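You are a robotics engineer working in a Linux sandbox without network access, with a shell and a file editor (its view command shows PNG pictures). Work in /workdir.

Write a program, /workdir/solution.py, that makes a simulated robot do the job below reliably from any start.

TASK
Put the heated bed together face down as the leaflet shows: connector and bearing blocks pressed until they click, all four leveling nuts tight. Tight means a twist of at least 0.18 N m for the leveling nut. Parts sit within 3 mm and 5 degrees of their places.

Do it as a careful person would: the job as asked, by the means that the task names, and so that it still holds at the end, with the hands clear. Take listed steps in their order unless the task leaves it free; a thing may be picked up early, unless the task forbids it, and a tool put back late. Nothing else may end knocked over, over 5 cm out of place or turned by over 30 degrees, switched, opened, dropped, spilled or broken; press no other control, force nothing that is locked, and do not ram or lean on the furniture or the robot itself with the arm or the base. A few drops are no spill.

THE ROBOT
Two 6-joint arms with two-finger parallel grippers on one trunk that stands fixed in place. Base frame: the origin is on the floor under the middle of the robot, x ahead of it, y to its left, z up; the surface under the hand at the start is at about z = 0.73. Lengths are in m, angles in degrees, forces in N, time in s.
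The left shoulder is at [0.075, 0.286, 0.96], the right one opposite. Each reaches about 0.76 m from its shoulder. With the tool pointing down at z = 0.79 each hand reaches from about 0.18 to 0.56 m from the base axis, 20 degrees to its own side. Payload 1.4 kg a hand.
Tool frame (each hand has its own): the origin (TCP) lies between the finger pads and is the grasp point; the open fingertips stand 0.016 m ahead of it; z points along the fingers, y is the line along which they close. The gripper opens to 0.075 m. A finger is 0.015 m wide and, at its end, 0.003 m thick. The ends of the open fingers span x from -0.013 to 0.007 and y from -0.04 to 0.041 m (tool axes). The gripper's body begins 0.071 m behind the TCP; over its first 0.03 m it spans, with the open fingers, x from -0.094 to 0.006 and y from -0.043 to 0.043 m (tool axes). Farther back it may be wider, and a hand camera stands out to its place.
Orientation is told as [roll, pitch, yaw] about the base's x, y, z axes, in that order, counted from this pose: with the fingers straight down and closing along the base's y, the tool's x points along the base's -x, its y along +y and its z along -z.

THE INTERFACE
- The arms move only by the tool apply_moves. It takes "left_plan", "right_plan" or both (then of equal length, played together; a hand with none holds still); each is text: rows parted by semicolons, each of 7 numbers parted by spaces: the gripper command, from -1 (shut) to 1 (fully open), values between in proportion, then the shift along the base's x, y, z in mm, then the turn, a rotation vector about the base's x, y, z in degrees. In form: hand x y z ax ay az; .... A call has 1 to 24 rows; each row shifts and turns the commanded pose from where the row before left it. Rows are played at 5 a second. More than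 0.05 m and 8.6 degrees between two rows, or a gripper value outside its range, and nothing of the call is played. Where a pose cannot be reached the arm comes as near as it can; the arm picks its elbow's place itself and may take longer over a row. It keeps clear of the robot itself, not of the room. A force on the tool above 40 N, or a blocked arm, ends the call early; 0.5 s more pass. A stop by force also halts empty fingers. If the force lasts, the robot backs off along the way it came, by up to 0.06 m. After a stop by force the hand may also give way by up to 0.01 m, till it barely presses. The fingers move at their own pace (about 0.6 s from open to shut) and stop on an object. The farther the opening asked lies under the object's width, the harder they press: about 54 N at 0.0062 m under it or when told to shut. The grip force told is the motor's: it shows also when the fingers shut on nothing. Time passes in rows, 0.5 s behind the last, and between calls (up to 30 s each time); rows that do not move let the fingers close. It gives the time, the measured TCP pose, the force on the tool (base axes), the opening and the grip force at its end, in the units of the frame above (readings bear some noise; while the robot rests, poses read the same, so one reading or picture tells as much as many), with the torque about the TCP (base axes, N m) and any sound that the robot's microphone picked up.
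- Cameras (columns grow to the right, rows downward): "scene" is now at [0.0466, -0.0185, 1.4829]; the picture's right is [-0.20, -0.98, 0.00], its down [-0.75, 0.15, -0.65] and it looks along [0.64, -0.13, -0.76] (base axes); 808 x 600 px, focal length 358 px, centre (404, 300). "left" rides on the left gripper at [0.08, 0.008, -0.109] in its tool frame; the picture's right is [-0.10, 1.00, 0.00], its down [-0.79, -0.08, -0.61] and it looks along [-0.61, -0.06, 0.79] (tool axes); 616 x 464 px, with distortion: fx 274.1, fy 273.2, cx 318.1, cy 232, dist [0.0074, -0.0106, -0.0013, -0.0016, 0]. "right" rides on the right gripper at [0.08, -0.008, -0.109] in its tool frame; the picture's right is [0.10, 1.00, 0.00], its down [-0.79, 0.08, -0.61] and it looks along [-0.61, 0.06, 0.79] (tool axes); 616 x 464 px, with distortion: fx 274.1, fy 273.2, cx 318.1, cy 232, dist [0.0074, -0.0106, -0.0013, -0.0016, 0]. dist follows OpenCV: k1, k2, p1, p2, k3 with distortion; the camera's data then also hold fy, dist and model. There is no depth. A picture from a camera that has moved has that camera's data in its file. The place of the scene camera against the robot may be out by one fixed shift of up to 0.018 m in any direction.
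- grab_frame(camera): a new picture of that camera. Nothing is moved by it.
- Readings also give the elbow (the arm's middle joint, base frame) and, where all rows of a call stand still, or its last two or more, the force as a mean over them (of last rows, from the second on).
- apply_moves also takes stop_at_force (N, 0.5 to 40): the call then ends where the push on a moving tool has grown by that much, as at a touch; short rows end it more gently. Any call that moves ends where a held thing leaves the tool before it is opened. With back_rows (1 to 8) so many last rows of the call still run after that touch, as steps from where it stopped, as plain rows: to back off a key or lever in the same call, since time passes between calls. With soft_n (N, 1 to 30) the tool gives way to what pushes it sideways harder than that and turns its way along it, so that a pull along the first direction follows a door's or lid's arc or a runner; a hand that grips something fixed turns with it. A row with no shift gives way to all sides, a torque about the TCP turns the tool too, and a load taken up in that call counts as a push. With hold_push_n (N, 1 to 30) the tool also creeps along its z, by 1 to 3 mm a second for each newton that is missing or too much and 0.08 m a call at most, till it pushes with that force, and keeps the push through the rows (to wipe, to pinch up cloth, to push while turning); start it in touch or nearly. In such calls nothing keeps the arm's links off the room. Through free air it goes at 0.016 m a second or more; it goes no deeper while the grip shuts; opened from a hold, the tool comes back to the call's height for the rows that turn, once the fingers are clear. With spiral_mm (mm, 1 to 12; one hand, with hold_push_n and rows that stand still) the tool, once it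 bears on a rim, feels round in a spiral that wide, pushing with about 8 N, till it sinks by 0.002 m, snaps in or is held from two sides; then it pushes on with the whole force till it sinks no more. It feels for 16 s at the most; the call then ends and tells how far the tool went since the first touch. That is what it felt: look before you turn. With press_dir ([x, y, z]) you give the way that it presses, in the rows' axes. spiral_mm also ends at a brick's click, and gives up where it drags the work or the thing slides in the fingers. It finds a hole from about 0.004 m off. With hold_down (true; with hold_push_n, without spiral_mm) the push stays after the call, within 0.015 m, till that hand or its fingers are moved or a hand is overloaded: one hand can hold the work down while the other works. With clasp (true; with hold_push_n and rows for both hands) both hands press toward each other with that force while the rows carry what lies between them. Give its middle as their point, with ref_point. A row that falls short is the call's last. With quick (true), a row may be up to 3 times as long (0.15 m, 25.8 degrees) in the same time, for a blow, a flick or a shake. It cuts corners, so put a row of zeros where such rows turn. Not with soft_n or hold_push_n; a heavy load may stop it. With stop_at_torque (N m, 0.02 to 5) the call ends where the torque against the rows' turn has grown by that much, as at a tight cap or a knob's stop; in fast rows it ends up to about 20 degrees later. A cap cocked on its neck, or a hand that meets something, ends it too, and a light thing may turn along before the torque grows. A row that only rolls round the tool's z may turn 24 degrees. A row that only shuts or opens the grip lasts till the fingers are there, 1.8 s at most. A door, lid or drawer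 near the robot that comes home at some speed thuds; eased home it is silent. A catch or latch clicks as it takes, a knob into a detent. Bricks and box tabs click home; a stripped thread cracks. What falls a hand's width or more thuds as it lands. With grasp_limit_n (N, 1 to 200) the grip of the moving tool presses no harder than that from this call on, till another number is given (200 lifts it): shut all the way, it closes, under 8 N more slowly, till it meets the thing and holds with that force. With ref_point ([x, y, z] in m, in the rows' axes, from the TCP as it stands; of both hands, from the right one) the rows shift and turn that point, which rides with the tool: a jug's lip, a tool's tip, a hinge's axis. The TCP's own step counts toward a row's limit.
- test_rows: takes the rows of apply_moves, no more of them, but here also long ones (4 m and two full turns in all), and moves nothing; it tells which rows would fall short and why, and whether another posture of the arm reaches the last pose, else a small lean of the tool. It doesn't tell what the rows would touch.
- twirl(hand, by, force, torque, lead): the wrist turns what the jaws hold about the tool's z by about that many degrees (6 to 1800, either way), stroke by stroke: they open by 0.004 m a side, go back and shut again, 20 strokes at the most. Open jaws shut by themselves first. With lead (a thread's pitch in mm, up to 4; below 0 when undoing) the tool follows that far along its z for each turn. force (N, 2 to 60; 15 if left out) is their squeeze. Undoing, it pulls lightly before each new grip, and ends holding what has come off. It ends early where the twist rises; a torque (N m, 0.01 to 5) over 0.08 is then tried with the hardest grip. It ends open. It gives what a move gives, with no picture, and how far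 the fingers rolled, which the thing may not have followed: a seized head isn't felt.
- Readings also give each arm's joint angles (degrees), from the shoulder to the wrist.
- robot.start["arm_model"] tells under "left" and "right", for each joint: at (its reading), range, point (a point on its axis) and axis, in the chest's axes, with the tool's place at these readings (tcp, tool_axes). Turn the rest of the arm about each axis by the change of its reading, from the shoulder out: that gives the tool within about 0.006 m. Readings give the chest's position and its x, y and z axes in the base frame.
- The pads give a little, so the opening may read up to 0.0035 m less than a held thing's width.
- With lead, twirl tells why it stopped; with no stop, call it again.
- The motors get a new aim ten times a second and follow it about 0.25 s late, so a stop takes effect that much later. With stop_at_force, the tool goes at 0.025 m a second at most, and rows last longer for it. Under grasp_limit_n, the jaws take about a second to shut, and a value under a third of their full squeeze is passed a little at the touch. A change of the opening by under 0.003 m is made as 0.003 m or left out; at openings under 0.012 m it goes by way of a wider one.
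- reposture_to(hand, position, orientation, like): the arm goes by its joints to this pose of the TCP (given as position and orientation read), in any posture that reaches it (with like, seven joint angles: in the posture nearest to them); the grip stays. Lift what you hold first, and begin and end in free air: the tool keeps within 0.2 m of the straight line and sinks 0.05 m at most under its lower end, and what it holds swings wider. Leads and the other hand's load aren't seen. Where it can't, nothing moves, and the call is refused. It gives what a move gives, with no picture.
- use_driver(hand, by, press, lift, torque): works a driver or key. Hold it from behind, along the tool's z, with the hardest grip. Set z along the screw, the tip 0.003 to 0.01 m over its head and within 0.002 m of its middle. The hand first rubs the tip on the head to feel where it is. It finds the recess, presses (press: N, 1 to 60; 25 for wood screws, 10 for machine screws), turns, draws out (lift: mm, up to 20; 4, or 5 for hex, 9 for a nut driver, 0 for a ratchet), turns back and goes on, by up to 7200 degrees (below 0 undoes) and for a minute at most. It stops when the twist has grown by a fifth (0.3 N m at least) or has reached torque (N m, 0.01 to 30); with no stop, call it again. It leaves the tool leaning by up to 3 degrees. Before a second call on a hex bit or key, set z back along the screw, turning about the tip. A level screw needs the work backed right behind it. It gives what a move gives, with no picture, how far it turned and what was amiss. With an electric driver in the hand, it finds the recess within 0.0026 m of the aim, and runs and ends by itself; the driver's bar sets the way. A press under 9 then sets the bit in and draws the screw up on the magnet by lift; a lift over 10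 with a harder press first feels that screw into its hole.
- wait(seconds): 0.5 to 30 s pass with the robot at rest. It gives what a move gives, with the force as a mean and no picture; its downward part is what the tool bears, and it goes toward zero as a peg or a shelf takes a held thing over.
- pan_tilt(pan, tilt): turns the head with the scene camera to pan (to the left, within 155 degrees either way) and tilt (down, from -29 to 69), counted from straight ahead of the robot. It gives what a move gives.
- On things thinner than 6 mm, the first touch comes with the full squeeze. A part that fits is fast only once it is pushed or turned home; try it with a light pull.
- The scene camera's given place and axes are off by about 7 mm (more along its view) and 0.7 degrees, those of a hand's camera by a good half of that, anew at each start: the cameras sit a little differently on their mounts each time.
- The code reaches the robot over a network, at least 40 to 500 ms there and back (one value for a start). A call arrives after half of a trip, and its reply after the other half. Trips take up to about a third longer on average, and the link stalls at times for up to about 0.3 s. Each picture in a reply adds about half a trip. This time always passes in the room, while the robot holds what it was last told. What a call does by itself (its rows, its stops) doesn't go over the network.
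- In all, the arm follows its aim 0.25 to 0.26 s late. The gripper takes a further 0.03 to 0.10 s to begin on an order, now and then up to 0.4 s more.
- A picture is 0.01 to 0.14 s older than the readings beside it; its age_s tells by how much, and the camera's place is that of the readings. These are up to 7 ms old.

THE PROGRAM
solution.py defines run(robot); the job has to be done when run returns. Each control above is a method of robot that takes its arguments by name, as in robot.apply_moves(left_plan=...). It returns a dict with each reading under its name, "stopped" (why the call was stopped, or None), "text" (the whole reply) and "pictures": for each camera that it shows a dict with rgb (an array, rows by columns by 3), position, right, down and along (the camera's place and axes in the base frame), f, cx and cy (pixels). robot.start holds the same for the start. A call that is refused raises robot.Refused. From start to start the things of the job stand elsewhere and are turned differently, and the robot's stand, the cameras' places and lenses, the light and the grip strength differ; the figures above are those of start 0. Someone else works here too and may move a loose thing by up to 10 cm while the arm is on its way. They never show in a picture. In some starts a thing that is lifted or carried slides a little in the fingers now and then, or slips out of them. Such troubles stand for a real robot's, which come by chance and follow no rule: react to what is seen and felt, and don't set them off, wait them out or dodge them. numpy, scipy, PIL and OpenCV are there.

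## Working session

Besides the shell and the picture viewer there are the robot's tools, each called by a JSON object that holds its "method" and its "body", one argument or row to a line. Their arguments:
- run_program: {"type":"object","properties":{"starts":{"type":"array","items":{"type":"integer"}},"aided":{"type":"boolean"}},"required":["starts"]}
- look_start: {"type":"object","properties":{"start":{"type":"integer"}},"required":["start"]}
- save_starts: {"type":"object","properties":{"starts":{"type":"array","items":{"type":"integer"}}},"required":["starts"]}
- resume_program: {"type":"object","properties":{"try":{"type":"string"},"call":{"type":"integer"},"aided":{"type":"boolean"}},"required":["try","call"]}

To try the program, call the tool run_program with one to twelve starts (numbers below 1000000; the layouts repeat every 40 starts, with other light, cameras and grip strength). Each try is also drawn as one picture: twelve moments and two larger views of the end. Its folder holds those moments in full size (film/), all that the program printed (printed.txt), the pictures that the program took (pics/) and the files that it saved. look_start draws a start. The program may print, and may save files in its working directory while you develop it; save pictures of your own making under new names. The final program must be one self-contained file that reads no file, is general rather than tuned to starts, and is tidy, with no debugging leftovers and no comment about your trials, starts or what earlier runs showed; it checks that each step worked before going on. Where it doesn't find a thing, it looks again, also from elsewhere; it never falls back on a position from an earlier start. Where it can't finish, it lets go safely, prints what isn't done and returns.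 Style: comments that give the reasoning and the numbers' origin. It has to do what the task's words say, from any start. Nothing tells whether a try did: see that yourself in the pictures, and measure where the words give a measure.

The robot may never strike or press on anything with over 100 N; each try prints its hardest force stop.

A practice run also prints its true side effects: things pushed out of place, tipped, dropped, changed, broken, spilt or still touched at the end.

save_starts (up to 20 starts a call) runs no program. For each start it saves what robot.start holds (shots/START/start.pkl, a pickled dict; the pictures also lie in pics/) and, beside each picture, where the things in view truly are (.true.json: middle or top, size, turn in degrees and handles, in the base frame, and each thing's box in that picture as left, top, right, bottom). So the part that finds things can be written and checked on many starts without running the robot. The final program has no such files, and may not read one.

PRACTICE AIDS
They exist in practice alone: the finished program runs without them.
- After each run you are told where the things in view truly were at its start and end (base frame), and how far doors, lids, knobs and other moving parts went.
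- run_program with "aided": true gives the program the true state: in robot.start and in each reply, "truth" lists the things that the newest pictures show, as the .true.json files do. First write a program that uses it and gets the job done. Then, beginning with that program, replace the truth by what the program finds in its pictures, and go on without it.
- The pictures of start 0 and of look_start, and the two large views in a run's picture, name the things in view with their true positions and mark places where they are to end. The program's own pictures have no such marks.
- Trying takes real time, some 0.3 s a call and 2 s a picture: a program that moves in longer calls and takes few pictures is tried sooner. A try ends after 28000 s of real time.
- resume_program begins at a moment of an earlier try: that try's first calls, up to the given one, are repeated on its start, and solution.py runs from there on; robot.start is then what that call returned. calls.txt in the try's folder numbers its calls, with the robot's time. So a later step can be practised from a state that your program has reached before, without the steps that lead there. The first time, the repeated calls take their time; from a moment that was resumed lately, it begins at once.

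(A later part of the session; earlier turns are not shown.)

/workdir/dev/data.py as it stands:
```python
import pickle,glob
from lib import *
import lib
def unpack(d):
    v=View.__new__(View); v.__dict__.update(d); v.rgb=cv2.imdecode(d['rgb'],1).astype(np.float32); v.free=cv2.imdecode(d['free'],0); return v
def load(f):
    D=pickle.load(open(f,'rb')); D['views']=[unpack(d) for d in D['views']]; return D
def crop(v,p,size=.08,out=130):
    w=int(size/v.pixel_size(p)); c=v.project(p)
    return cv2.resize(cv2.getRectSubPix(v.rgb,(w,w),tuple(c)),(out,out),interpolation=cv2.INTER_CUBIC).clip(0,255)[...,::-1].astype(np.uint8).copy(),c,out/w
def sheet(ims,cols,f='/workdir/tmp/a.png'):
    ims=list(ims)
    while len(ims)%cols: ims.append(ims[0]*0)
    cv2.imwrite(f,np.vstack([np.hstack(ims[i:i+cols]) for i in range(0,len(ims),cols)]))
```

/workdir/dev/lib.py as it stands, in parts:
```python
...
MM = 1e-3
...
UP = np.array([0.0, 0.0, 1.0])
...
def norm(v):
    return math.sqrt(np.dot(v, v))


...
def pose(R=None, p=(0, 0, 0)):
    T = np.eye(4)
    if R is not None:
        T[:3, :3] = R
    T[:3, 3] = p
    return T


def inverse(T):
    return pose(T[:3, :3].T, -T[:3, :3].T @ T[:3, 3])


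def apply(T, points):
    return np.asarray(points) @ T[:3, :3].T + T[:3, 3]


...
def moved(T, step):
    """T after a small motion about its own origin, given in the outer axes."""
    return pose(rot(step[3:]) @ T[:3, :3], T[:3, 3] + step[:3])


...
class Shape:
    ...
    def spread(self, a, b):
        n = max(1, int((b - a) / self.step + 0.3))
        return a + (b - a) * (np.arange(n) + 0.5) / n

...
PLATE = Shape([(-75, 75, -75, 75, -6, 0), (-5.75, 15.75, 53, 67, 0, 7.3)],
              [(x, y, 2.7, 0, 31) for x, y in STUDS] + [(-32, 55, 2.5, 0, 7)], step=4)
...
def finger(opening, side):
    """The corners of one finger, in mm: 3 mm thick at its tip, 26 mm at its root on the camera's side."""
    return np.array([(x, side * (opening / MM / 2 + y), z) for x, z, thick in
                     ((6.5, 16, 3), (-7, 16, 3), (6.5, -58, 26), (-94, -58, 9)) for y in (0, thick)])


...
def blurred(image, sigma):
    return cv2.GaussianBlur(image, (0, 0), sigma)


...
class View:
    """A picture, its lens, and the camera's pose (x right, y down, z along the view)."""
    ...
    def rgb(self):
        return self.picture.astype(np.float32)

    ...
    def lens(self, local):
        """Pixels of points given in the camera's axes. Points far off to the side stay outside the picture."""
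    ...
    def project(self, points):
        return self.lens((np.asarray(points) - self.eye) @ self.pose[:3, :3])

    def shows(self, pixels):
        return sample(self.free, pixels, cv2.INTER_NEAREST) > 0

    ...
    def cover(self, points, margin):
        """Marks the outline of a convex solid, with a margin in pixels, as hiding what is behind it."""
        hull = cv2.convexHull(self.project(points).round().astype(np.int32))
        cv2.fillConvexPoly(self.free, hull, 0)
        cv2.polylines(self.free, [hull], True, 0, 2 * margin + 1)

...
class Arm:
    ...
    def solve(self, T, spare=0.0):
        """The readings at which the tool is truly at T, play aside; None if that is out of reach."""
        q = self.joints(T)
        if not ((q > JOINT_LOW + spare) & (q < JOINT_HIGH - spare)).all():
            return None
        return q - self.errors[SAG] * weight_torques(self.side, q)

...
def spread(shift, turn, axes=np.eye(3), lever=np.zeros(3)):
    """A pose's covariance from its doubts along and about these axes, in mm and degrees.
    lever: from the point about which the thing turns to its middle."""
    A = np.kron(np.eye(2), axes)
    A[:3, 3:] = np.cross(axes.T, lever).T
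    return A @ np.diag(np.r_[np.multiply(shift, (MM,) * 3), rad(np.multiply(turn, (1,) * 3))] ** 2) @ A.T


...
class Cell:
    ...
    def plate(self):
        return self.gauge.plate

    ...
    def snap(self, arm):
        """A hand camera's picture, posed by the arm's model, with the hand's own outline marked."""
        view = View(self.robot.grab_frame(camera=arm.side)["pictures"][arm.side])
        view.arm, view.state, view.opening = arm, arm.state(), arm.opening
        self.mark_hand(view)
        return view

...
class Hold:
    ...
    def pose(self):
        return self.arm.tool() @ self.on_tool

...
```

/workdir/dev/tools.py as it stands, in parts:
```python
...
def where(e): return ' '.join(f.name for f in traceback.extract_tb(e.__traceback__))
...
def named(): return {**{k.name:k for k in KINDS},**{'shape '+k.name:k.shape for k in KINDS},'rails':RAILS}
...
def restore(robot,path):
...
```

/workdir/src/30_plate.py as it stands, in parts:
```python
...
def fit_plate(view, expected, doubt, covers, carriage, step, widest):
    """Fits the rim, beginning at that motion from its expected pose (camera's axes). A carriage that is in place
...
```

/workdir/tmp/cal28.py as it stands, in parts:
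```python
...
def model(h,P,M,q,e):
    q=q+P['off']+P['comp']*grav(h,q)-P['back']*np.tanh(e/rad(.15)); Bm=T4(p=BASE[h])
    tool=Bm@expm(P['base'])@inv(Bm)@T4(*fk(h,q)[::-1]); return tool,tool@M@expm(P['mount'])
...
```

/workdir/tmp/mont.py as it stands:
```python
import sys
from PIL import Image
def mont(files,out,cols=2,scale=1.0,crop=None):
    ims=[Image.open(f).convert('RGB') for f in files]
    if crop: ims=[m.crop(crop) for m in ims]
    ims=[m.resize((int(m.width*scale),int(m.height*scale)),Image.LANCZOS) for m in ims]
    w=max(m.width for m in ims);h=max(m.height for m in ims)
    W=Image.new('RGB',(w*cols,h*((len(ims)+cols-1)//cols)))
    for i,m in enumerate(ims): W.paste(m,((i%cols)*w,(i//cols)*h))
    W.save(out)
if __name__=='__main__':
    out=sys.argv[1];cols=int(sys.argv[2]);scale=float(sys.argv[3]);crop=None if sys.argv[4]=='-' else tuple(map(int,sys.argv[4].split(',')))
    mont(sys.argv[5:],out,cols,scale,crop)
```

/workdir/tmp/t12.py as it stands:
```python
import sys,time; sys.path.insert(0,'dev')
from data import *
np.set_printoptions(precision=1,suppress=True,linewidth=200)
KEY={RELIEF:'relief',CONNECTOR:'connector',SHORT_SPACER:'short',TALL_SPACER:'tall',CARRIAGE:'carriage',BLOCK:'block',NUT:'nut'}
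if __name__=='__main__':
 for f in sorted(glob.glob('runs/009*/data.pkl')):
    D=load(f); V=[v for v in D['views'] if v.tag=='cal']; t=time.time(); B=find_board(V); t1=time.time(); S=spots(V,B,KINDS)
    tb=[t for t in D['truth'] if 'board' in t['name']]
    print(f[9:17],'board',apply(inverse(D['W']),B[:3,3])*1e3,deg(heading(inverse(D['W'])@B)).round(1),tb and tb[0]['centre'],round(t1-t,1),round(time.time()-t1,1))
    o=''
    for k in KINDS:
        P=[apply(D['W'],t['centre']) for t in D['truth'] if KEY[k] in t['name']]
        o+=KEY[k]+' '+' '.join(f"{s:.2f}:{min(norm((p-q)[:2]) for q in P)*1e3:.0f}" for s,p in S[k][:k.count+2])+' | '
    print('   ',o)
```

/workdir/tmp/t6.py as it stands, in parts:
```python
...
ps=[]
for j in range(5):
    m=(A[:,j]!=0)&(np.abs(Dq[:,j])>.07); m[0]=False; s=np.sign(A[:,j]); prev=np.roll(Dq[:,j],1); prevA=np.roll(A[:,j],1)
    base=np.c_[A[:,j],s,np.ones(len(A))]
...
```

```bash
cd /workdir; cat tmp/sh.py; python3 tmp/sh.py 025_start8 270 400 1 6; python3 -c "
import cv2; print(cv2.imread('/workdir/tmp/m.jpg').shape)"
```

```text
"""sh.py run lo hi [step] [cols]: montage of the shots with call numbers in lo..hi"""
import sys,glob,os,subprocess
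r,lo,hi=sys.argv[1],int(sys.argv[2]),int(sys.argv[3]); st=int(sys.argv[4]) if len(sys.argv)>4 else 1
fs=[f for f in sorted(glob.glob(f'/workdir/runs/{r}/s/*.jpg')) if lo<=int(os.path.basename(f)[:4])<=hi][::st][:30]
subprocess.run(['python3','/workdir/tmp/mont.py','/workdir/tmp/m.jpg',sys.argv[5] if len(sys.argv)>5 else '6','1','-']+fs)
(1040, 1560, 3)
```

View /workdir/tmp/m.jpg

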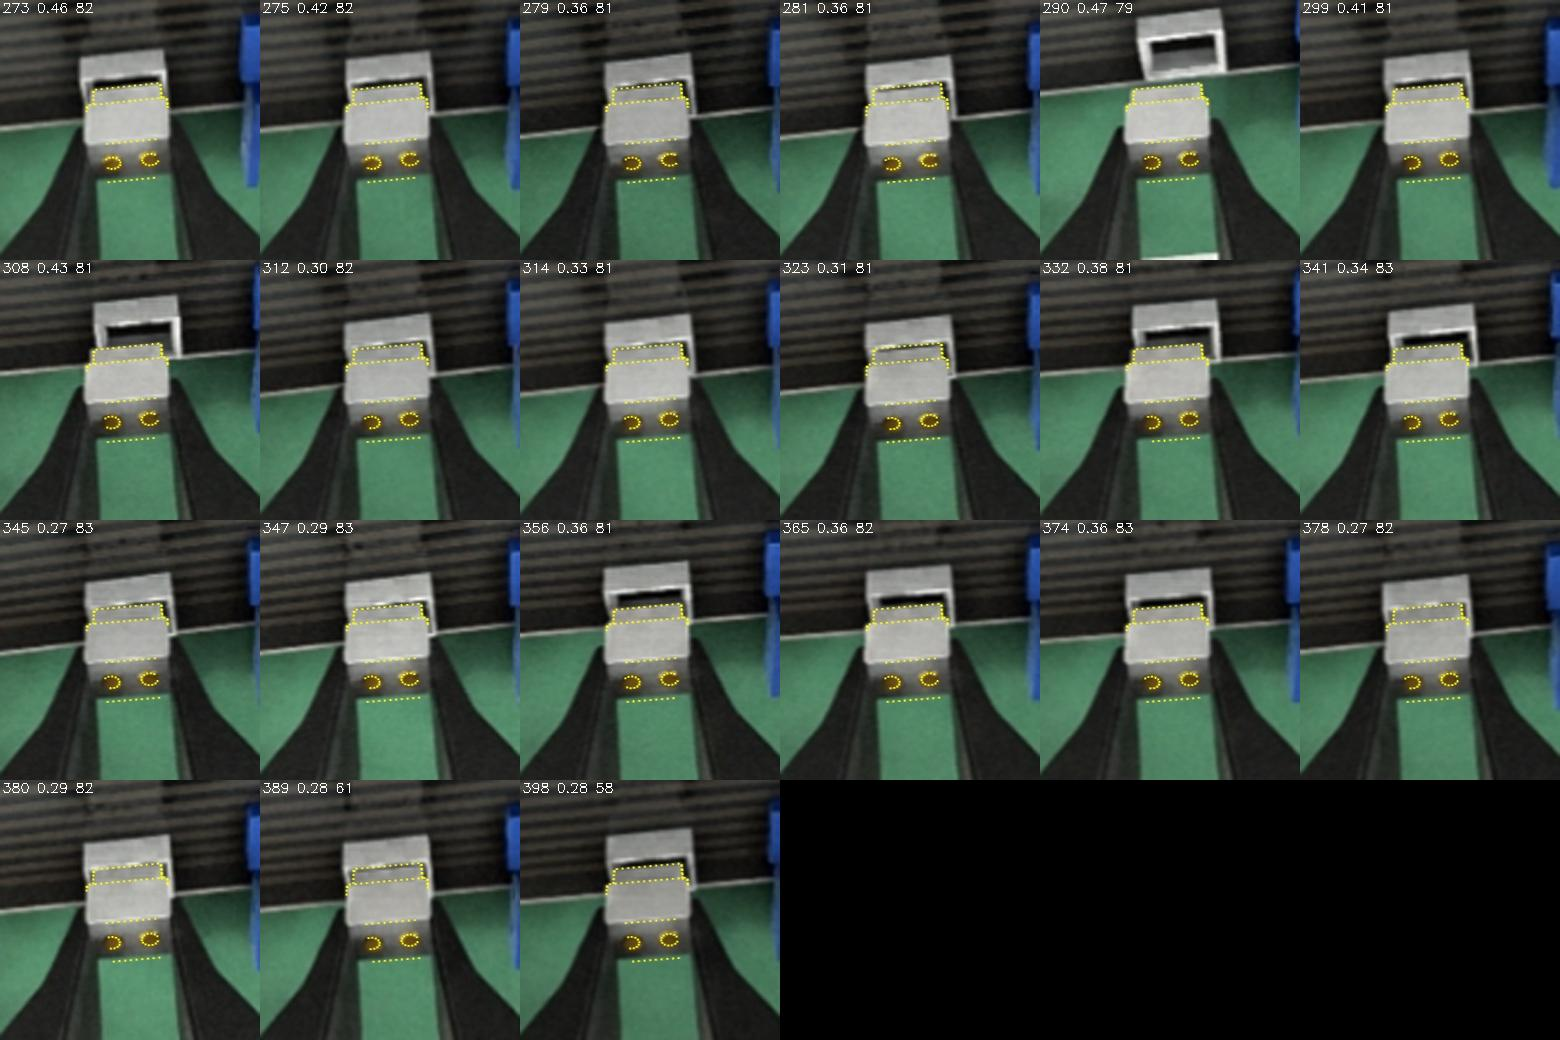

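View /workdir/start0/pics/000_scene.png

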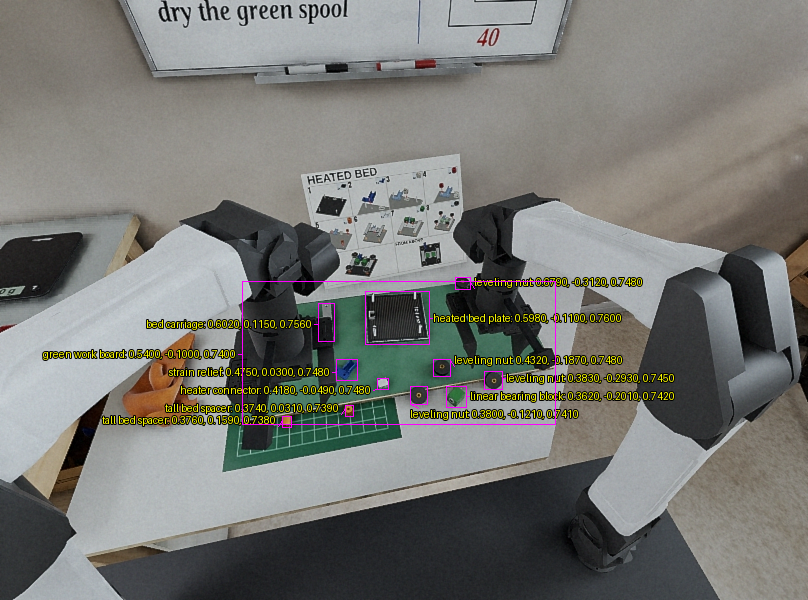

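```bash
cd /workdir; ls runs/019_start30 runs/025_start8/pics | head -30; ls runs/025_start8/pics | wc -l; grep -n -i "block\|snap\|push" runs/019_start30/log.txt | cut -c1-220 | tail -40; cat tmp/rect.py
```

```text
runs/019_start30:
blocks.pkl
cal.pkl
calls.txt
carriage.pkl
film
film.png
log.txt
looks.pkl
pics
printed.txt
pulses.txt
relief.pkl
s
solution.py
spacers.pkl

runs/025_start8/pics:
000_left.json
000_left.png
000_right.json
000_right.png
000_scene.json
000_scene.png
005_scene.json
005_scene.png
007_left.json
007_left.png
010_left.json
010_left.png
414
73:located bearing block 0.54
74:===== bearing block True 0.27 s cost 0.76 left tilt 18.0 [-0.   -2.47 22.61] [-35.61  51.41  72.83  42.84  10.29  33.58]
75:take bearing block 0.68 [-1.11  0.4  -0.   -0.26 -0.04  0.01] 99
76:take bearing block 0.63 [-0.31  0.08 -0.01  0.25  0.03 -0.01] 99
82:TEXT 600.8 ['heard: snap']
85:TEXT 603.2 ['stopped in row 3 (left hand): the arm was blocked; the commanded pose is now the measured one']
89: done 606.8 relief[-43, 70, 7]0 spacer[-56, -55, 10]0 spacer[-55, 55, 12]0 spacer[55, 55, 10]0 rriage[-1, -1, 24]0  block[-23, -1, 36]0
90:located bearing block 0.53
91:===== bearing block True 0.29 s cost 0.85 right tilt 18.0 [-2.47  0.   22.61] [34.78 50.37 73.9  43.91 14.19 55.58]
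92:take bearing block 0.57 [-1.88 -0.08 -0.   -0.15 -0.14  2.94] 0
93:take bearing block 0.58 [ 0.14 -0.17 -0.    0.18  0.21 -1.95] 0
99:TEXT 681.8 ['heard: snap']
102:TEXT 684.3 ['stopped in row 3 (right hand): the arm was blocked; the commanded pose is now the measured one']
106: done 688.8 relief[-43, 70, 7]0 spacer[-56, -55, 10]0 spacer[-56, 55, 12]0 spacer[55, 55, 10]0 rriage[-1, -1, 24]0  block[-23, -1, 36]0  block[21, -1, 36]0
107:SAVED blocks call 436
import sys; sys.path.insert(0,'dev')
from vis0 import *
import pickle
def load(st): 
    return [(View(o['pic']),o['T'],o['P']) for o in pickle.load(open(f'tmp/fit{st}.pkl','rb')) if (np.abs(o['r'])<.5).mean()>.9 and len(o['r'])>85]
def rect(V,O,a,b,ex,ey,res,near=15,minel=0):
    """O: object->plate; plane spanned by a,b ; ex,ey ranges mm"""
    gx,gy=np.meshgrid(np.arange(*ex,res),np.arange(ey[1],ey[0],-res)); X=(gx[...,None]*a[0]+gy[...,None]*a[1]+b)*1e-3
    L=[]
    for v,T,_ in V:
        Xc=ap(T@O,X); u=v.project(Xc); ok=(u[...,0]>0)&(u[...,0]<615)&(u[...,1]>0)&(u[...,1]<463)&(samp(hand_mask(v),u,cv2.INTER_NEAREST)==0)
        if ok.mean()<.7: continue
        im=samp(v.img,u); im[~ok]=np.nan; L.append((np.linalg.norm(Xc.mean((0,1))),im))
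    L.sort(key=lambda t:t[0]); im=np.nanmedian([l[1] for l in L[:near]],0)
    im=(255*(np.clip(np.nan_to_num(im),0,255)/255)**.7).astype(np.uint8)[...,::-1].copy()
    step=5 if ex[1]-ex[0]<90 else 10
    for t in np.arange(np.ceil(ex[0]/step)*step,ex[1],step): x=int((t-ex[0])/res); im[::6,x]=(0,0,255); cv2.putText(im,f'{t:.0f}',(x-8,10),0,.35,(0,255,255))
    for t in np.arange(np.ceil(ey[0]/step)*step+step,ey[1],step): y=int((ey[1]-t)/res); im[y,::6]=(0,0,255); cv2.putText(im,f'{t:.0f}',(0,y+4),0,.35,(0,255,255))
    return im
XY=np.array([[1,0,0],[0,1,0]]);XZ=np.array([[1,0,0],[0,0,1]]);YZ=np.array([[0,1,0],[0,0,1]])
if __name__=='__main__':
    V=load(10)+load(28)
    a=rect(V,np.eye(4),XY,[0,0,0],(-80,80),(-80,80),.2,40)
    b=rect(V,np.eye(4),XY,[0,0,7],(-40,20),(45,77),.08)
    c=rect(V,np.eye(4),XY,[0,0,31],(-70,-40),(40,72),.08)
    d=rect(V,np.eye(4),XZ,[0,55,0],(-70,-40),(4,36),.08)
    cv2.imwrite('tmp/a.png',np.hstack([a,np.vstack([b,np.hstack([c,d])])]))
```

```bash
cd /workdir; sed -n 74,106p runs/019_start30/log.txt | cut -c1-260; cat runs/025_start8/pics/290_left.json; ls runs/025_start8/pics | sed -n 130,160p
```

```text
===== bearing block True 0.27 s cost 0.76 left tilt 18.0 [-0.   -2.47 22.61] [-35.61  51.41  72.83  42.84  10.29  33.58]
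take bearing block 0.68 [-1.11  0.4  -0.   -0.26 -0.04  0.01] 99
take bearing block 0.63 [-0.31  0.08 -0.01  0.25  0.03 -0.01] 99
 shut 25.6 31.5 0.72 [-0.2   0.99  0.63 -0.79  1.05 -0.64]
 try 0 0 land [ 0.09  0.21  0.   -0.6   0.31 -0.08]
  read [-0.24  0.61 -0.01] seen [-0.1   0.09  0.1  -0.86  1.01 -0.22] [-2.6, 0.8, 4.2] 99
  press 8 [0.6, -0.1, 11.6] [-0.06 -0.02  0.26 -0.01 -0.09 -0.01]
  press 15 [-0.5, 0.7, 17.2] [ 0.    0.08  0.31  0.04 -0.18 -0.07]
TEXT 600.8 ['heard: snap']
  press 22 [0.2, -0.9, 22.7] [ 0.09  0.23  0.74 -0.06 -0.2  -0.08]
  press 29 [-1.1, 0.7, 29.8] [ 0.07  0.77  0.96 -0.   -0.2  -0.09]
TEXT 603.2 ['stopped in row 3 (left hand): the arm was blocked; the commanded pose is now the measured one']
  pressed 36 [-0.7, -1.3, 6.5] [ 0.01  0.09  0.34 -0.54 -0.09  0.06]
 click False
[ 0.41  0.13 -1.16 -0.69  0.45  0.27]
 done 606.8 relief[-43, 70, 7]0 spacer[-56, -55, 10]0 spacer[-55, 55, 12]0 spacer[55, 55, 10]0 rriage[-1, -1, 24]0  block[-23, -1, 36]0
located bearing block 0.53
===== bearing block True 0.29 s cost 0.85 right tilt 18.0 [-2.47  0.   22.61] [34.78 50.37 73.9  43.91 14.19 55.58]
take bearing block 0.57 [-1.88 -0.08 -0.   -0.15 -0.14  2.94] 0
take bearing block 0.58 [ 0.14 -0.17 -0.    0.18  0.21 -1.95] 0
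 shut 31.7 31.8 0.65 [ 0.13 -1.18  0.05  1.18  0.39 -0.42]
 try 0 0 land [-0.2  -0.08  0.    0.28 -4.23  0.43]
  read [0.35 0.43 0.87] seen [-0.4  -0.47  2.62  1.21 -3.63 -1.22] [-1.8, -0.4, 5.3] 99
  press 8 [1.5, 1.0, 11.1] [ 0.04  0.11  0.16  0.06 -0.12  0.01]
  press 15 [0.6, 1.1, 18.6] [ 0.02  0.22  0.3  -0.01 -0.18  0.01]
TEXT 681.8 ['heard: snap']
  press 22 [-2.7, -0.8, 23.9] [ 0.03  0.36  0.82 -0.2  -0.41  0.21]
  press 29 [0.5, -0.1, 29.0] [ 0.1   1.    1.   -0.2  -0.41  0.29]
TEXT 684.3 ['stopped in row 3 (right hand): the arm was blocked; the commanded pose is now the measured one']
  pressed 36 [-2.0, 0.8, 21.8] [-0.03  1.21  1.33 -0.87 -0.51  1.07]
 click False
[ -3.9    5.88 -13.4    1.58  -3.15   0.19]
 done 688.8 relief[-43, 70, 7]0 spacer[-56, -55, 10]0 spacer[-56, 55, 12]0 spacer[55, 55, 10]0 rriage[-1, -1, 24]0  block[-23, -1, 36]0  block[21, -1, 36]0
189_left.png
193_left.json
193_left.png
202_left.json
202_left.png
212_left.json
212_left.png
214_left.json
214_left.png
216_left.json
216_left.png
226_left.json
226_left.png
230_left.json
230_left.png
232_left.json
232_left.png
235_left.json
235_left.png
239_left.json
239_left.png
241_left.json
241_left.png
244_left.json
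244_left.png
247_left.json
247_left.png
254_left.json
254_left.png
256_left.json
256_left.pngcat: runs/025_start8/pics/290_left.json: No such file or directory
```

```bash
cd /workdir; ls runs/025_start8/pics | grep json | tr '\n' ' ' | cut -c1-1500; echo; ls runs/025_start8/s | tr '\n' ' ' | cut -c1-1200; echo; cat runs/025_start8/pics/239_left.json; cat tmp/t13.py | head -40; tail -3 runs/025_start8/calls.txt | cut -c1-300
```

```text
000_left.json 000_right.json 000_scene.json 005_scene.json 007_left.json 010_left.json 012_left.json 015_left.json 017_left.json 020_left.json 022_left.json 026_left.json 028_left.json 032_right.json 035_right.json 037_right.json 040_right.json 044_right.json 046_right.json 049_right.json 051_right.json 054_right.json 058_left.json 061_left.json 063_left.json 067_right.json 070_right.json 072_right.json 076_left.json 079_left.json 081_left.json 084_left.json 086_left.json 089_left.json 091_left.json 094_left.json 096_left.json 098_left.json 101_left.json 103_left.json 105_left.json 108_left.json 112_right.json 114_right.json 117_right.json 119_right.json 121_right.json 124_right.json 127_right.json 129_right.json 132_right.json 134_right.json 136_right.json 139_right.json 143_left.json 155_left.json 157_left.json 162_left.json 169_left.json 173_left.json 177_left.json 180_left.json 183_left.json 187_left.json 189_left.json 193_left.json 202_left.json 212_left.json 214_left.json 216_left.json 226_left.json 230_left.json 232_left.json 235_left.json 239_left.json 241_left.json 244_left.json 247_left.json 254_left.json 256_left.json 261_left.json 264_left.json 267_left.json 271_left.json 281_right.json 283_right.json 288_left.json 291_left.json 297_left.json 301_left.json 304_left.json 313_left.json 315_left.json 319_left.json 321_left.json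 331_left.json 340_left.json 350_left.json 354_left.json 356_left.json 365_left.json 375_left.json 384_left.json 388_left.json 390_left.json 4

0062_01.jpg 0066_02.jpg 0070_03.jpg 0074_04.jpg 0078_05.jpg 0082_06.jpg 0086_07.jpg 0091_08.jpg 0095_09.jpg 0099_10.jpg 0104_11.jpg 0108_12.jpg 0112_13.jpg 0132_14.jpg 0139_15.jpg 0143_16.jpg 0146_17.jpg 0149_18.jpg 0152_19.jpg 0156_20.jpg 0158_21.jpg 0161_22.jpg 0170_23.jpg 0179_24.jpg 0181_25.jpg 0183_26.jpg 0192_27.jpg 0196_28.jpg 0198_29.jpg 0201_30.jpg 0204_31.jpg 0206_32.jpg 0209_33.jpg 0212_34.jpg 0220_35.jpg 0224_36.jpg 0227_37.jpg 0230_38.jpg 0234_39.jpg 0245_40.jpg 0249_41.jpg 0252_42.jpg 0258_43.jpg 0261_44.jpg 0264_45.jpg 0273_46.jpg 0275_47.jpg 0279_48.jpg 0281_49.jpg 0290_50.jpg 0299_51.jpg 0308_52.jpg 0312_53.jpg 0314_54.jpg 0323_55.jpg 0332_56.jpg 0341_57.jpg 0345_58.jpg 0347_59.jpg 0356_60.jpg 0365_61.jpg 0374_62.jpg 0378_63.jpg 0380_64.jpg 0389_65.jpg 0398_66.jpg 0407_67.jpg 0411_68.jpg 0413_69.jpg 0422_70.jpg 0431_71.jpg 0440_72.jpg 0444_73.jpg 0446_74.jpg 0455_75.jpg 0464_76.jpg 0473_77.jpg 0477_78.jpg 0479_79.jpg 0488_80.jpg 0497_81.jpg 0506_82.jpg 0510_83.jpg 0512_84.jpg 0521_85.jpg 0530_86.jpg 0539_87.jpg 0542_88.jpg 0552_89.jpg 0560_90.jpg 0577_91.jpg 0584_92.jpg 0592_93.jpg 0597_94.jpg 0600_95.jpg 0607_96.jpg 0609_97.jpg 0613_98.jpg 0615_99.jpg 0624_00.jpg 

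{"position": [0.3112, 0.2746, 0.8668], "right": [-0.2956, 0.9551, -0.0175], "down": [0.6381, 0.2111, 0.7404], "along": [0.7109, 0.2077, -0.6719], "f": 274.1, "cx": 318.1, "cy": 232.0, "fy": 273.2, "dist": [0.0074, -0.0106, -0.0013, -0.0016, 0], "model": "radial", "age_s": 0.04}import sys,time; sys.path.insert(0,'dev'); sys.path.insert(0,'tmp')
from data import *
from t12 import KEY
np.set_printoptions(precision=1,suppress=True,linewidth=200)
def draw(v,kind,T,size=None,out=130):
    p=apply(T,kind.shape.centre); im,c,s=crop(v,p,size or kind.shape.radius*3.2,out)
    _,px,_,_=Sight(v,kind).edges(T)
    for u in (px-c)*s+(out-1)/2: cv2.circle(im,tuple((u*16).round().astype(int)),6,(0,255,255),-1,cv2.LINE_AA,4)
    return im
if __name__=='__main__':
 ims=[]; rng=np.random.default_rng(0)
 for st in sys.argv[1:]:
    D=load(f'runs/009_start{st}/data.pkl'); V=[v for v in D['views'] if v.tag=='cal']; B=find_board(V)
    for i,t in enumerate(D['truth']):
        ks=[k for k in KINDS if KEY[k] in t['name']]; vs=[v for v in D['views'] if v.tag==i]
        if not ks or not vs: continue
        k=ks[0]; p=apply(D['W'],t['centre']); t0=time.time()
        T,s=fit_part(k,vs,B,p+rng.normal(size=3)*(.004,.004,.002)); Tt=inverse(D['W'])@T
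        dy=deg(heading(Tt))-t['yaw']; per=deg(k.period) or 1; dy=(dy+per/2)%per-per/2
        print(st,i,KEY[k],f'{s:.2f}',(apply(Tt,k.shape.centre)-t['centre'])*1e3,'tilt',round(deg(angle_between(T[:3,2],UP))),t['tilt'],'dyaw',round(dy,1),f'{time.time()-t0:.1f}s')
        ims+=[draw(v,k,T) for v in vs[:2]]
 sheet(ims,10)
921 1274.3 s grab_frame
922 1276.8 s apply_moves
923 1276.9 s grab_frame
```

```bash
cd /workdir; cat > tmp/rl.py <<'E'
"""loading of runs: views with poses"""
import sys,glob,json,pickle,os
sys.path.insert(0,'/workdir/dev')
src=''.join(open(f).read() for f in sorted(glob.glob('/workdir/src/*.py')))
exec(''.join(l for l in src.splitlines(True) if not l.rstrip().endswith('#D'))); exec(open('/workdir/dev/tools.py').read())
def P(*a,file='log'):
    if file=='log': print(*[round(float(x),2) if isinstance(x,(float,np.floating)) else x for x in a])
def pic_files(run):
    calls=[int(l.split()[0]) for l in open(f'/workdir/runs/{run}/calls.txt') if 'grab_frame' in l]
    fs=sorted(glob.glob(f'/workdir/runs/{run}/pics/*.png'),key=lambda f:int(os.path.basename(f).split('_')[0])); fs=[f for f in fs if not os.path.basename(f).startswith('000')]
    return dict(zip(calls[-len(fs):],fs))
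def read_view(f):
    p=json.load(open(f[:-4]+'.json')); p['rgb']=cv2.imread(f)[...,::-1].copy(); return View(p)
def looks(run,lo=0,hi=99999):
    fs=pic_files(run); f=open(f'/workdir/runs/{run}/looks.pkl','rb')
    while True:
        try: n,name,kind,T,vp,tool,op,side=pickle.load(f)
        except EOFError: return
        if lo<=n<=hi and n in fs:
            v=read_view(fs[n]); v.pose,v.tool,v.opening,v.call,v.name,v.kind,v.T=vp,tool,op,n,name,named()[kind],T
            for s in (1,-1): v.cover(apply(tool,finger(op,s)*MM),3)
            yield v
E
cat > tmp/ph.py <<'E'
exec(open('/workdir/tmp/rl.py').read())
from scipy.optimize import least_squares
def rays(v,px):
    x=(px-v.centre)/v.focal; u=x.copy()
    for _ in range(4): u+=x-(v.lens(np.concatenate([u,np.ones_like(u[...,:1])],-1))-v.centre)/v.focal
    return np.concatenate([u,np.ones_like(u[...,:1])],-1)
def cast(boxes,eye,d):
    best=np.full(d.shape[:-1],np.inf); ids=np.zeros(d.shape[:-1],int)
    for b,lab in boxes:
        b=np.reshape(b,(3,2)); t=(b-eye[:,None])/d[...,None]; tn=t.min(-1); tf=t.max(-1).min(-1); ax=tn.argmax(-1); tn=tn.max(-1)
        hit=(tn<tf)&(tn<best); face=ax*2+(np.take_along_axis(d,ax[...,None],-1)[...,0]<0)
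        best[hit]=tn[hit]; ids[hit]=np.array(lab)[face[hit]]
    return ids
SS=5
def fitviews(items,model,p0,gamma=1,free=None,nlab=12):
    pre=[]
    for v,T,pts in items:
        u=v.project(apply(T,pts*MM)); lo=np.floor(u.min(0)).astype(int)-3; hi=np.ceil(u.max(0)).astype(int)+4
        g=np.stack(np.meshgrid(lo[0]-.5+(np.arange((hi-lo)[0]*SS)+.5)/SS,lo[1]-.5+(np.arange((hi-lo)[1]*SS)+.5)/SS),-1)
        g=g+np.random.default_rng(0).uniform(-.5,.5,g.shape)/SS
        A=inverse(T)@v.pose; m=np.zeros(v.free.shape,np.uint8); cv2.fillConvexPoly(m,cv2.convexHull(u.round().astype(np.int32)),1); m=(m&v.free)[lo[1]:hi[1],lo[0]:hi[0]]>0
        pre.append((A[:3,3]/MM,rays(v,g)@A[:3,:3].T,(v.rgb[lo[1]:hi[1],lo[0]:hi[0]][m]/255)**gamma,m))
    def res(p,show=False):
        out=[];ims=[]
        for eye,d,y,m in pre:
            ids=cast(model(p),eye,d); B=np.stack([cv2.resize(blurred((ids==k).astype(np.float32),p[-1]*SS),m.shape[::-1],interpolation=cv2.INTER_AREA)[m] for k in range(nlab)],1)
            c=np.linalg.solve(B.T@B+.02*np.eye(nlab),B.T@y+.02*y.mean(0)); out.append((B@c-y).ravel())
            if show:
                a=np.zeros((*m.shape,3));b=a.copy();a[m]=y;b[m]=B@c; ims.append(cv2.resize((np.vstack([a,b]).clip(0,1)**(1/gamma)*255).astype(np.uint8)[...,::-1],(200,400),interpolation=cv2.INTER_NEAREST))
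        if show: cv2.imwrite('/workdir/tmp/a.png',np.hstack(ims[:8]))
        return np.concatenate(out)
    p=np.array(p0,float)
    for it in range(6):
        r=res(p); J=np.stack([(res(p+.1*e)-res(p-.1*e))/.2 for e in np.eye(len(p))],1); w=1/(1+(r/.04)**2)
        p-=np.clip(np.linalg.solve(J.T@(J*w[:,None])+1e-2*np.eye(len(p)),J.T@(w*r)),-.5,.5)
    r=res(p,True); return p,r.std()
def socket(p):
    cx,cy,ox,oy,ix,iy,h=p[:7]
    return [((-75,75,-75,73,-6,0),[0]*6),((cx-ix,cx+ix,cy-iy,cy+iy,-1,.01),[1]*6),
      ((cx-ox,cx-ix,cy-oy,cy+oy,0,h),[2,3,4,5,6,6]),((cx+ix,cx+ox,cy-oy,cy+oy,0,h),[7,8,4,5,6,6]),
      ((cx-ix,cx+ix,cy-oy,cy-iy,0,h),[0,0,4,9,6,6]),((cx-ix,cx+ix,cy+iy,cy+oy,0,h),[0,0,10,5,6,6]),((-300,300,-300,300,-9,-6),[11]*6)]
if __name__=='__main__':
  np.set_printoptions(precision=2)
  for st in (8,39,33,21):
    run=f'025_start{st}'; f=sorted(glob.glob(f'runs/{run}/c01_*.pkl'),key=lambda f:int(f.split('_')[-1][:-4]))[0]; cell=restore(None,f); n=int(f.split('_')[-1][:-4]); items=[]
    for v in looks(run,0,n):
        c=apply(cell.plate,np.array([5,60,4])*MM); u=v.project(c)
        if norm(v.eye-c)>.2 or not v.shows(u+[[-30,0],[30,0],[0,25],[0,-25]]).all() or v.call<n-70: continue
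        exp=inverse(v.pose)@cell.plate; step,cov,ag,vis=fit_plate(v,exp,spread(1,.5),[(PLATE,pose(p=-2*MM*UP))],None,np.zeros(6),5)
        if ag<60: continue
        v.pose=cell.plate@inverse(moved(exp,step)); items.append((v,cell.plate,np.array(list(itertools.product((-8,18),(51,68.5),(0,8))))))
    items=items[::max(1,len(items)//5)][:6]
    for g in (1,2.2):
        if items: print(st,len(items),g,*fitviews(items,socket,[5,60,10.6,7,8.3,4.8,7.2,.6],g))
E
timeout 550 python3 tmp/ph.py
```

```text
(no output)
```

```bash
cd /workdir; cat > tmp/q.py <<'E'
exec(open('/workdir/tmp/rl.py').read())
run='025_start8'
print(len([l for l in open(f'runs/{run}/calls.txt') if 'grab_frame' in l]), len(glob.glob(f'runs/{run}/pics/*.png')))
print(list(pic_files(run).items())[:5]); print(list(pic_files(run).items())[-5:])
cell=restore(None,'runs/025_start8/c01_201.pkl')
for v in looks(run,130,300):
    c=apply(cell.plate,np.array([5,60,4])*MM); print(v.call,norm(v.eye-c),v.project(c))
E
python3 tmp/q.py; head -8 runs/025_start8/calls.txt
```

```text
204 207
[(4, '/workdir/runs/025_start8/pics/005_scene.png'), (6, '/workdir/runs/025_start8/pics/007_left.png'), (8, '/workdir/runs/025_start8/pics/010_left.png'), (10, '/workdir/runs/025_start8/pics/012_left.png'), (12, '/workdir/runs/025_start8/pics/015_left.png')]
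[(914, '/workdir/runs/025_start8/pics/973_left.png'), (916, '/workdir/runs/025_start8/pics/975_left.png'), (919, '/workdir/runs/025_start8/pics/978_right.png'), (921, '/workdir/runs/025_start8/pics/981_right.png'), (923, '/workdir/runs/025_start8/pics/983_right.png')]
132 0.20354963763940767 [-10.4 -95. ]
139 0.19547555669027475 [-10.4 -95. ]
143 0.19596529924602044 [-10.4 -95. ]
146 0.183000297554249 [250.  131.6]
149 0.16860722869333378 [246.5 140.2]
152 0.16705664300155287 [245. 141.]
156 0.166382639676141 [244.6 146.2]
158 0.1704609117496135 [246.2 133.8]
161 0.1690256729718777 [244.6 146. ]
170 0.1703678806881466 [244.3 149.1]
179 0.17097736793035262 [245.6 147.1]
181 0.15974643669611738 [239.5 165.9]
183 0.15332345313816573 [238.5 173.1]
192 0.1539315780127766 [240.2 171.3]
196 0.1463549715638471 [235.2 183.3]
198 0.1462570824446329 [235.3 183. ]
201 0.16840110907560862 [244.7 156.6]
204 0.3152438791277993 [-120.4  189.4]
206 0.31243604107164236 [-120.9  215.5]
209 0.3123447764249946 [-120.9  215.2]
212 0.26866107794711214 [-10.4 -95. ]
220 0.45946336821146655 [133.1 319.7]
224 0.3756992595198291 [  99.7 -183.8]
227 0.3703322593748827 [  74.3 -176.2]
230 0.3703497894965255 [  74.4 -176.3]
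234 0.17769294034812516 [738.   72.6]
245 0.285106582965155 [521.  200.3]
249 0.1990177496738056 [688.4  28.7]
252 0.18516871798792175 [704.5  48.6]
258 0.18770905093608567 [711.3  49.6]
261 0.17725988263986317 [317.6 159.8]
264 0.16597675680830623 [317.6 168.7]
273 0.16035932188094917 [312.9 177.2]
275 0.16073570931229628 [315.4 178. ]
279 0.15833702997355617 [315.5 179.5]
281 0.15810348279346323 [314.5 179.2]
290 0.1630333729144741 [314.  160.4]
299 0.159224109055057 [309.5 177.8]
1 1.2 s pan_tilt
2 3.7 s apply_moves
3 5.4 s apply_moves
4 5.4 s grab_frame
5 9.9 s apply_moves
6 10.0 s grab_frame
7 13.2 s apply_moves
8 13.3 s grab_frame
```

```bash
cd /workdir; sed -i 's/if ag<60: continue/if ag<50: print("few",v.call,ag,vis); continue/; s/\[\[-30,0\],\[30,0\],\[0,25\],\[0,-25\]\]/[[-20,0],[20,0],[0,10],[0,-20]]/' tmp/ph.py; sed -i 's/^    items=items/    print(st,n,len(items)); items=items/' tmp/ph.py; timeout 550 python3 tmp/ph.py
```

```text
(no output)
```

```bash
cd /workdir; timeout 550 python3 -X faulthandler tmp/ph.py; echo rc $?; tail -15 tmp/ph.py
```

```text
rc 124
      ((cx-ox,cx-ix,cy-oy,cy+oy,0,h),[2,3,4,5,6,6]),((cx+ix,cx+ox,cy-oy,cy+oy,0,h),[7,8,4,5,6,6]),
      ((cx-ix,cx+ix,cy-oy,cy-iy,0,h),[0,0,4,9,6,6]),((cx-ix,cx+ix,cy+iy,cy+oy,0,h),[0,0,10,5,6,6]),((-300,300,-300,300,-9,-6),[11]*6)]
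if __name__=='__main__':
  np.set_printoptions(precision=2)
  for st in (8,39,33,21):
    run=f'025_start{st}'; f=sorted(glob.glob(f'runs/{run}/c01_*.pkl'),key=lambda f:int(f.split('_')[-1][:-4]))[0]; cell=restore(None,f); n=int(f.split('_')[-1][:-4]); items=[]
    for v in looks(run,0,n):
        c=apply(cell.plate,np.array([5,60,4])*MM); u=v.project(c)
        if norm(v.eye-c)>.2 or not v.shows(u+[[-20,0],[20,0],[0,10],[0,-20]]).all() or v.call<n-70: continue
        exp=inverse(v.pose)@cell.plate; step,cov,ag,vis=fit_plate(v,exp,spread(1,.5),[(PLATE,pose(p=-2*MM*UP))],None,np.zeros(6),5)
        if ag<50: print("few",v.call,ag,vis); continue
        v.pose=cell.plate@inverse(moved(exp,step)); items.append((v,cell.plate,np.array(list(itertools.product((-8,18),(51,68.5),(0,8))))))
    print(st,n,len(items)); items=items[::max(1,len(items)//5)][:6]
    for g in (1,2.2):
        if items: print(st,len(items),g,*fitviews(items,socket,[5,60,10.6,7,8.3,4.8,7.2,.6],g))
```

```bash
cd /workdir; python3 - <<'E'
import re
s=open('tmp/ph.py').read()
a=s.index('def cast'); b=s.index('SS=5')
s=s[:a]+'''def cast(boxes,eye,d):
    inv=[(1/d[...,k]).astype(np.float32) for k in range(3)]; neg=[i<0 for i in inv]
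    best=np.full(d.shape[:-1],np.inf,np.float32); ids=np.zeros(d.shape[:-1],np.uint8)
    for b,lab in boxes:
        lo=[];hi=[]
        for k in range(3):
            t0,t1=inv[k]*np.float32(b[2*k]-eye[k]),inv[k]*np.float32(b[2*k+1]-eye[k]); lo.append(np.minimum(t0,t1)); hi.append(np.maximum(t0,t1))
        tn=np.maximum(np.maximum(lo[0],lo[1]),lo[2]); hit=(tn<np.minimum(np.minimum(hi[0],hi[1]),hi[2]))&(tn<best)
        for k in range(3):
            h=hit&(lo[k]==tn); ids[h]=np.where(neg[k][h],lab[2*k+1],lab[2*k])
        best[hit]=tn[hit]
    return ids
'''+s[b:]
s=s.replace('SS=5','SS=4').replace('range(6):\n        r=res(p); J=np.stack([(res(p+.1*e)-res(p-.1*e))/.2','range(5):\n        r=res(p); J=np.stack([(res(p+(-1)**it*.08*e)-r)/.08*(-1)**it').replace('[:6]\n','[:4]\n').replace('len(items)//5','len(items)//3')
open('tmp/ph.py','w').write(s)
E
time OMP_NUM_THREADS=1 OPENBLAS_NUM_THREADS=1 timeout 200 python3 -u tmp/ph.py
```

```text
8 201 14
8 4 1 [ 5.24 60.36 10.35  6.72  8.26  4.77  6.95  0.54] 0.07729332290831412
8 4 2.2 [ 5.26 60.41 10.33  6.75  8.39  4.87  6.74  0.51] 0.09778266663187563
39 198 11
39 4 1 [ 5.46 60.51 10.45  6.83  8.18  4.57  7.02  1.02] 0.04971515486075793
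39 4 2.2 [ 5.52 60.58 10.26  6.66  8.44  4.8   6.81  1.02] 0.0448389123389797
33 525 11
33 4 1 [ 4.79 59.62 10.61  6.77  8.24  4.64  7.45  1.11] 0.1447895899978546
33 4 2.2 [ 4.81 59.67 10.6   6.87  8.36  4.85  7.48  1.05] 0.1738635731267511
21 157 8
21 4 1 [ 5.01 59.58 10.3   6.69  8.46  4.75  7.32  0.9 ] 0.09570740018105948
21 4 2.2 [ 5.04 59.67 10.11  6.7   8.47  4.85  7.3   0.85] 0.10363808577361294
real	0m15.653s
user	0m14.647s
sys	0m0.264s
```

```bash
cd /workdir
grep -n "=====\|TROUBLE\|TEXT\|SAVED\|in place\|  try\|  at\|press\|depth\|take\|shut" runs/025_start21/log.txt | sed -n 12,60p | cut -c1-250
```

```text
44:SAVED c01_157 call 157 cpu 16.65
45:===== 220.7 connector  cost 8.82 right from [509.  165.7 747. ] 89.96 to [ 440.  -271.5  742.5] 6.0 tilts 41.96 42.0 [ -0.  -12.5  23. ] 18.0 [-18.  56.  93.  49.  39. -67.]
46:  take connector 0.28 [ 3.   0.3 -0.4 -0.3  0.4 -2.8] None open 36.0 room 8.0 gap [  3.4   1.3 -16.3  -0.2   0.1  -3. ] #162 TRUE-mine [-2.1 -1.8  1.3] tilt 90 yaw 2
47:TROUBLE the connector is no longer where it was 310.6 assemble do mount take
48:  in place? strain relief 0.76 [-0.1  0.2 -0.2  0.2 -2.  -2. ] 126 #172 TRUE-mine [-0.5  1.2  0.5] tilt 0 yaw -2
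57:SAVED c01_195 call 195 cpu 22.26
58:===== 381.7 connector  cost 8.86 left from [509.1 166.1 747. ] 90.02 to [378.7 149.3 742.5] 6.0 tilts 42.02 42.0 [ -0.  -12.5  23. ] 18.0 [ -51.   39.  132.    4.   41. -100.]
59:  take connector 0.46 [-0.3  0.4  0.1  0.8 -0.   0.4] 45 open 36.0 room 8.43 gap [  1.2  -0.4 -14.2   0.8  -0.2   0.6] #198 TRUE-mine [ 0.1 -0.8  0.9] tilt 90 yaw -2
60:  take connector 0.17 [ 2.9  2.4 -0.1 -0.3  0.3  1.3] 0 open 36.0 room 8.43 gap [3.2 1.3 0.1 0.8 0.  1.7] #202 TRUE-mine [-2.8 -3.   0.9] tilt 90 yaw -3
61:  shut 17.2 18.0 32.3
63:TROUBLE the connector does not sit in the fingers as it should 397.1 assemble do mount take look
68:  in place? strain relief 0.77 [-0.2  0.3 -0.4  0.4 -1.8 -2.2] 133 #226 TRUE-mine [-0.5  1.2  0.5] tilt 0 yaw -2
75:SAVED c01_240 call 240 cpu 28.16
76:===== 453.8 connector  cost 9.89 left from [509.  167.9 747.2] 89.87 to [378.7 149.3 742.5] 6.0 tilts 41.87 42.0 [ -0.  -12.5  23. ] 18.0 [ -51.   39.  132.    4.   41. -100.]
77:  take connector 0.02 [-0.  -0.6  0.1  0.1 -0.  -1.8] None open 36.0 room 7.48 gap [  3.1  -1.5 -11.2  -0.   -0.5  -1.8] #244 TRUE-mine [-63.5 -40.2   0.7] tilt 90 yaw 31
78:TROUBLE the connector is no longer where it was 475.6 assemble do mount take
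79:  in place? strain relief 0.78 [-0.2  0.2 -0.2  0.4 -2.2 -2.2] 132 #252 TRUE-mine [-0.5  1.2  0.5] tilt 0 yaw -2
89:SAVED c01_278 call 278 cpu 39.21
90:===== 523.8 connector  cost 8.14 right from [444.9 127.3 747. ] 89.97 to [ 440.  -271.5  742.5] 6.0 tilts 41.97 42.0 [ -0.  -12.5  23. ] 18.0 [-18.  56.  92.  49.  39. -67.]
91:  take connector 0.49 [ 0.7  0.1  0.2  0.6 -0.5 -0.3] 61 open 41.0 room 10.99 gap [  2.    0.3 -17.6   0.6  -0.7  -0.5] #283 TRUE-mine [-0.   0.3  0.9] tilt 90 yaw -1
92:  take connector 0.35 [ 2.3  1.  -0.   0.1 -0.2 -0.4] 37 open 41.0 room 10.99 gap [ 1.3  0.6  0.   0.1 -0.1 -0.5] #286 TRUE-mine [-2.2 -1.   0.9] tilt 90 yaw -0
93:  shut 17.0 18.0 33.2
95:TROUBLE the connector does not sit in the fingers as it should 572.5 assemble do mount take look
100:  in place? strain relief 0.79 [-0.   0.4 -0.6  0.8 -1.8 -1.8] 138 #314 TRUE-mine [-0.5  1.2  0.5] tilt 0 yaw -2
107:SAVED c01_328 call 328 cpu 45.61
108:===== 637.6 connector  cost 9.0 left from [441.9 124.7 747.4] 90.4 to [378.7 149.3 742.5] 6.0 tilts 42.4 42.0 [ -0.  -12.5  23. ] 18.0 [ -51.   39.  132.    4.   41. -100.]
109:  take connector 0.38 [ 0.8  0.  -0.3  0.5  0.3 -0.8] 73 open 46.0 room 13.43 gap [  3.6  -1.2 -11.7   0.4  -0.3  -0.9] #332 TRUE-mine [-0.5 -0.3  0.9] tilt 90 yaw -0
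110:TROUBLE the connector is no longer where it was 660.4 assemble do mount take
111:  in place? strain relief 0.78 [-0.1  0.2 -0.3  0.4 -2.2 -2.3] 138 #341 TRUE-mine [-0.5  1.2  0.5] tilt 0 yaw -2
119:SAVED c01_360 call 360 cpu 51.56
120:===== 711.0 connector  cost 9.14 right from [442.1 124.7 747.1] 89.83 to [ 440.  -271.5  742.5] 6.0 tilts 41.83 42.0 [ -0.  -12.5  23. ] 18.0 [-18.  56.  93.  49.  39. -67.]
121:  take connector 0.51 [ 0.8 -0.6  0.4  0.5 -0.7 -0. ] 69 open 46.0 room 12.93 gap [  3.1   0.5 -14.5   0.3  -1.   -0.1] #365 TRUE-mine [-0.3  0.6  0.6] tilt 90 yaw 0
122:  take connector 0.45 [ 0.6  0.1  0.1  0.4 -0.3 -0. ] 39 open 46.0 room 12.93 gap [ 0.3 -0.5 -1.2  0.3 -0.  -0.3] #368 TRUE-mine [-0.9  0.4  0.7] tilt 90 yaw 0
123:  shut 17.0 18.0 34.5
125:TROUBLE the connector does not sit in the fingers as it should 740.7 assemble do mount take look
129:  in place? strain relief 0.78 [-0.   0.3 -0.5  0.5 -1.7 -1.9] 139 #395 TRUE-mine [-0.5  1.2  0.5] tilt 0 yaw -2
136:SAVED c01_410 call 410 cpu 58.04
137:===== 807.0 connector  cost 9.98 left from [439.  123.  747.3] 90.38 to [378.7 149.3 742.5] 6.0 tilts 42.38 42.0 [ -0.  -12.5  23. ] 18.0 [ -51.   39.  132.    4.   41. -100.]
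138:  take connector 0.41 [ 0.1 -0.2 -0.3  0.   0.   0.8] 62 open 46.0 room 10.93 gap [  2.6  -1.5 -13.5   0.   -0.4   0.5] #414 TRUE-mine [-0.8 -0.2  0.9] tilt 90 yaw -1
139:  take connector 0.35 [ 0.7 -0.4 -0.1  0.   0.1 -0.4] 29 open 46.0 room 10.93 gap [ 0.9 -0.1  0.   0.2 -0.3 -0.6] #417 TRUE-mine [-1.4  0.2  1. ] tilt 90 yaw -0
140:  shut 17.0 18.0 34.4
142:TROUBLE the connector does not sit in the fingers as it should 836.3 assemble do mount take look
```

```bash
cd /workdir; python3 tmp/sh.py 025_start21 158 330 1 6
```

```text
(no output)
```

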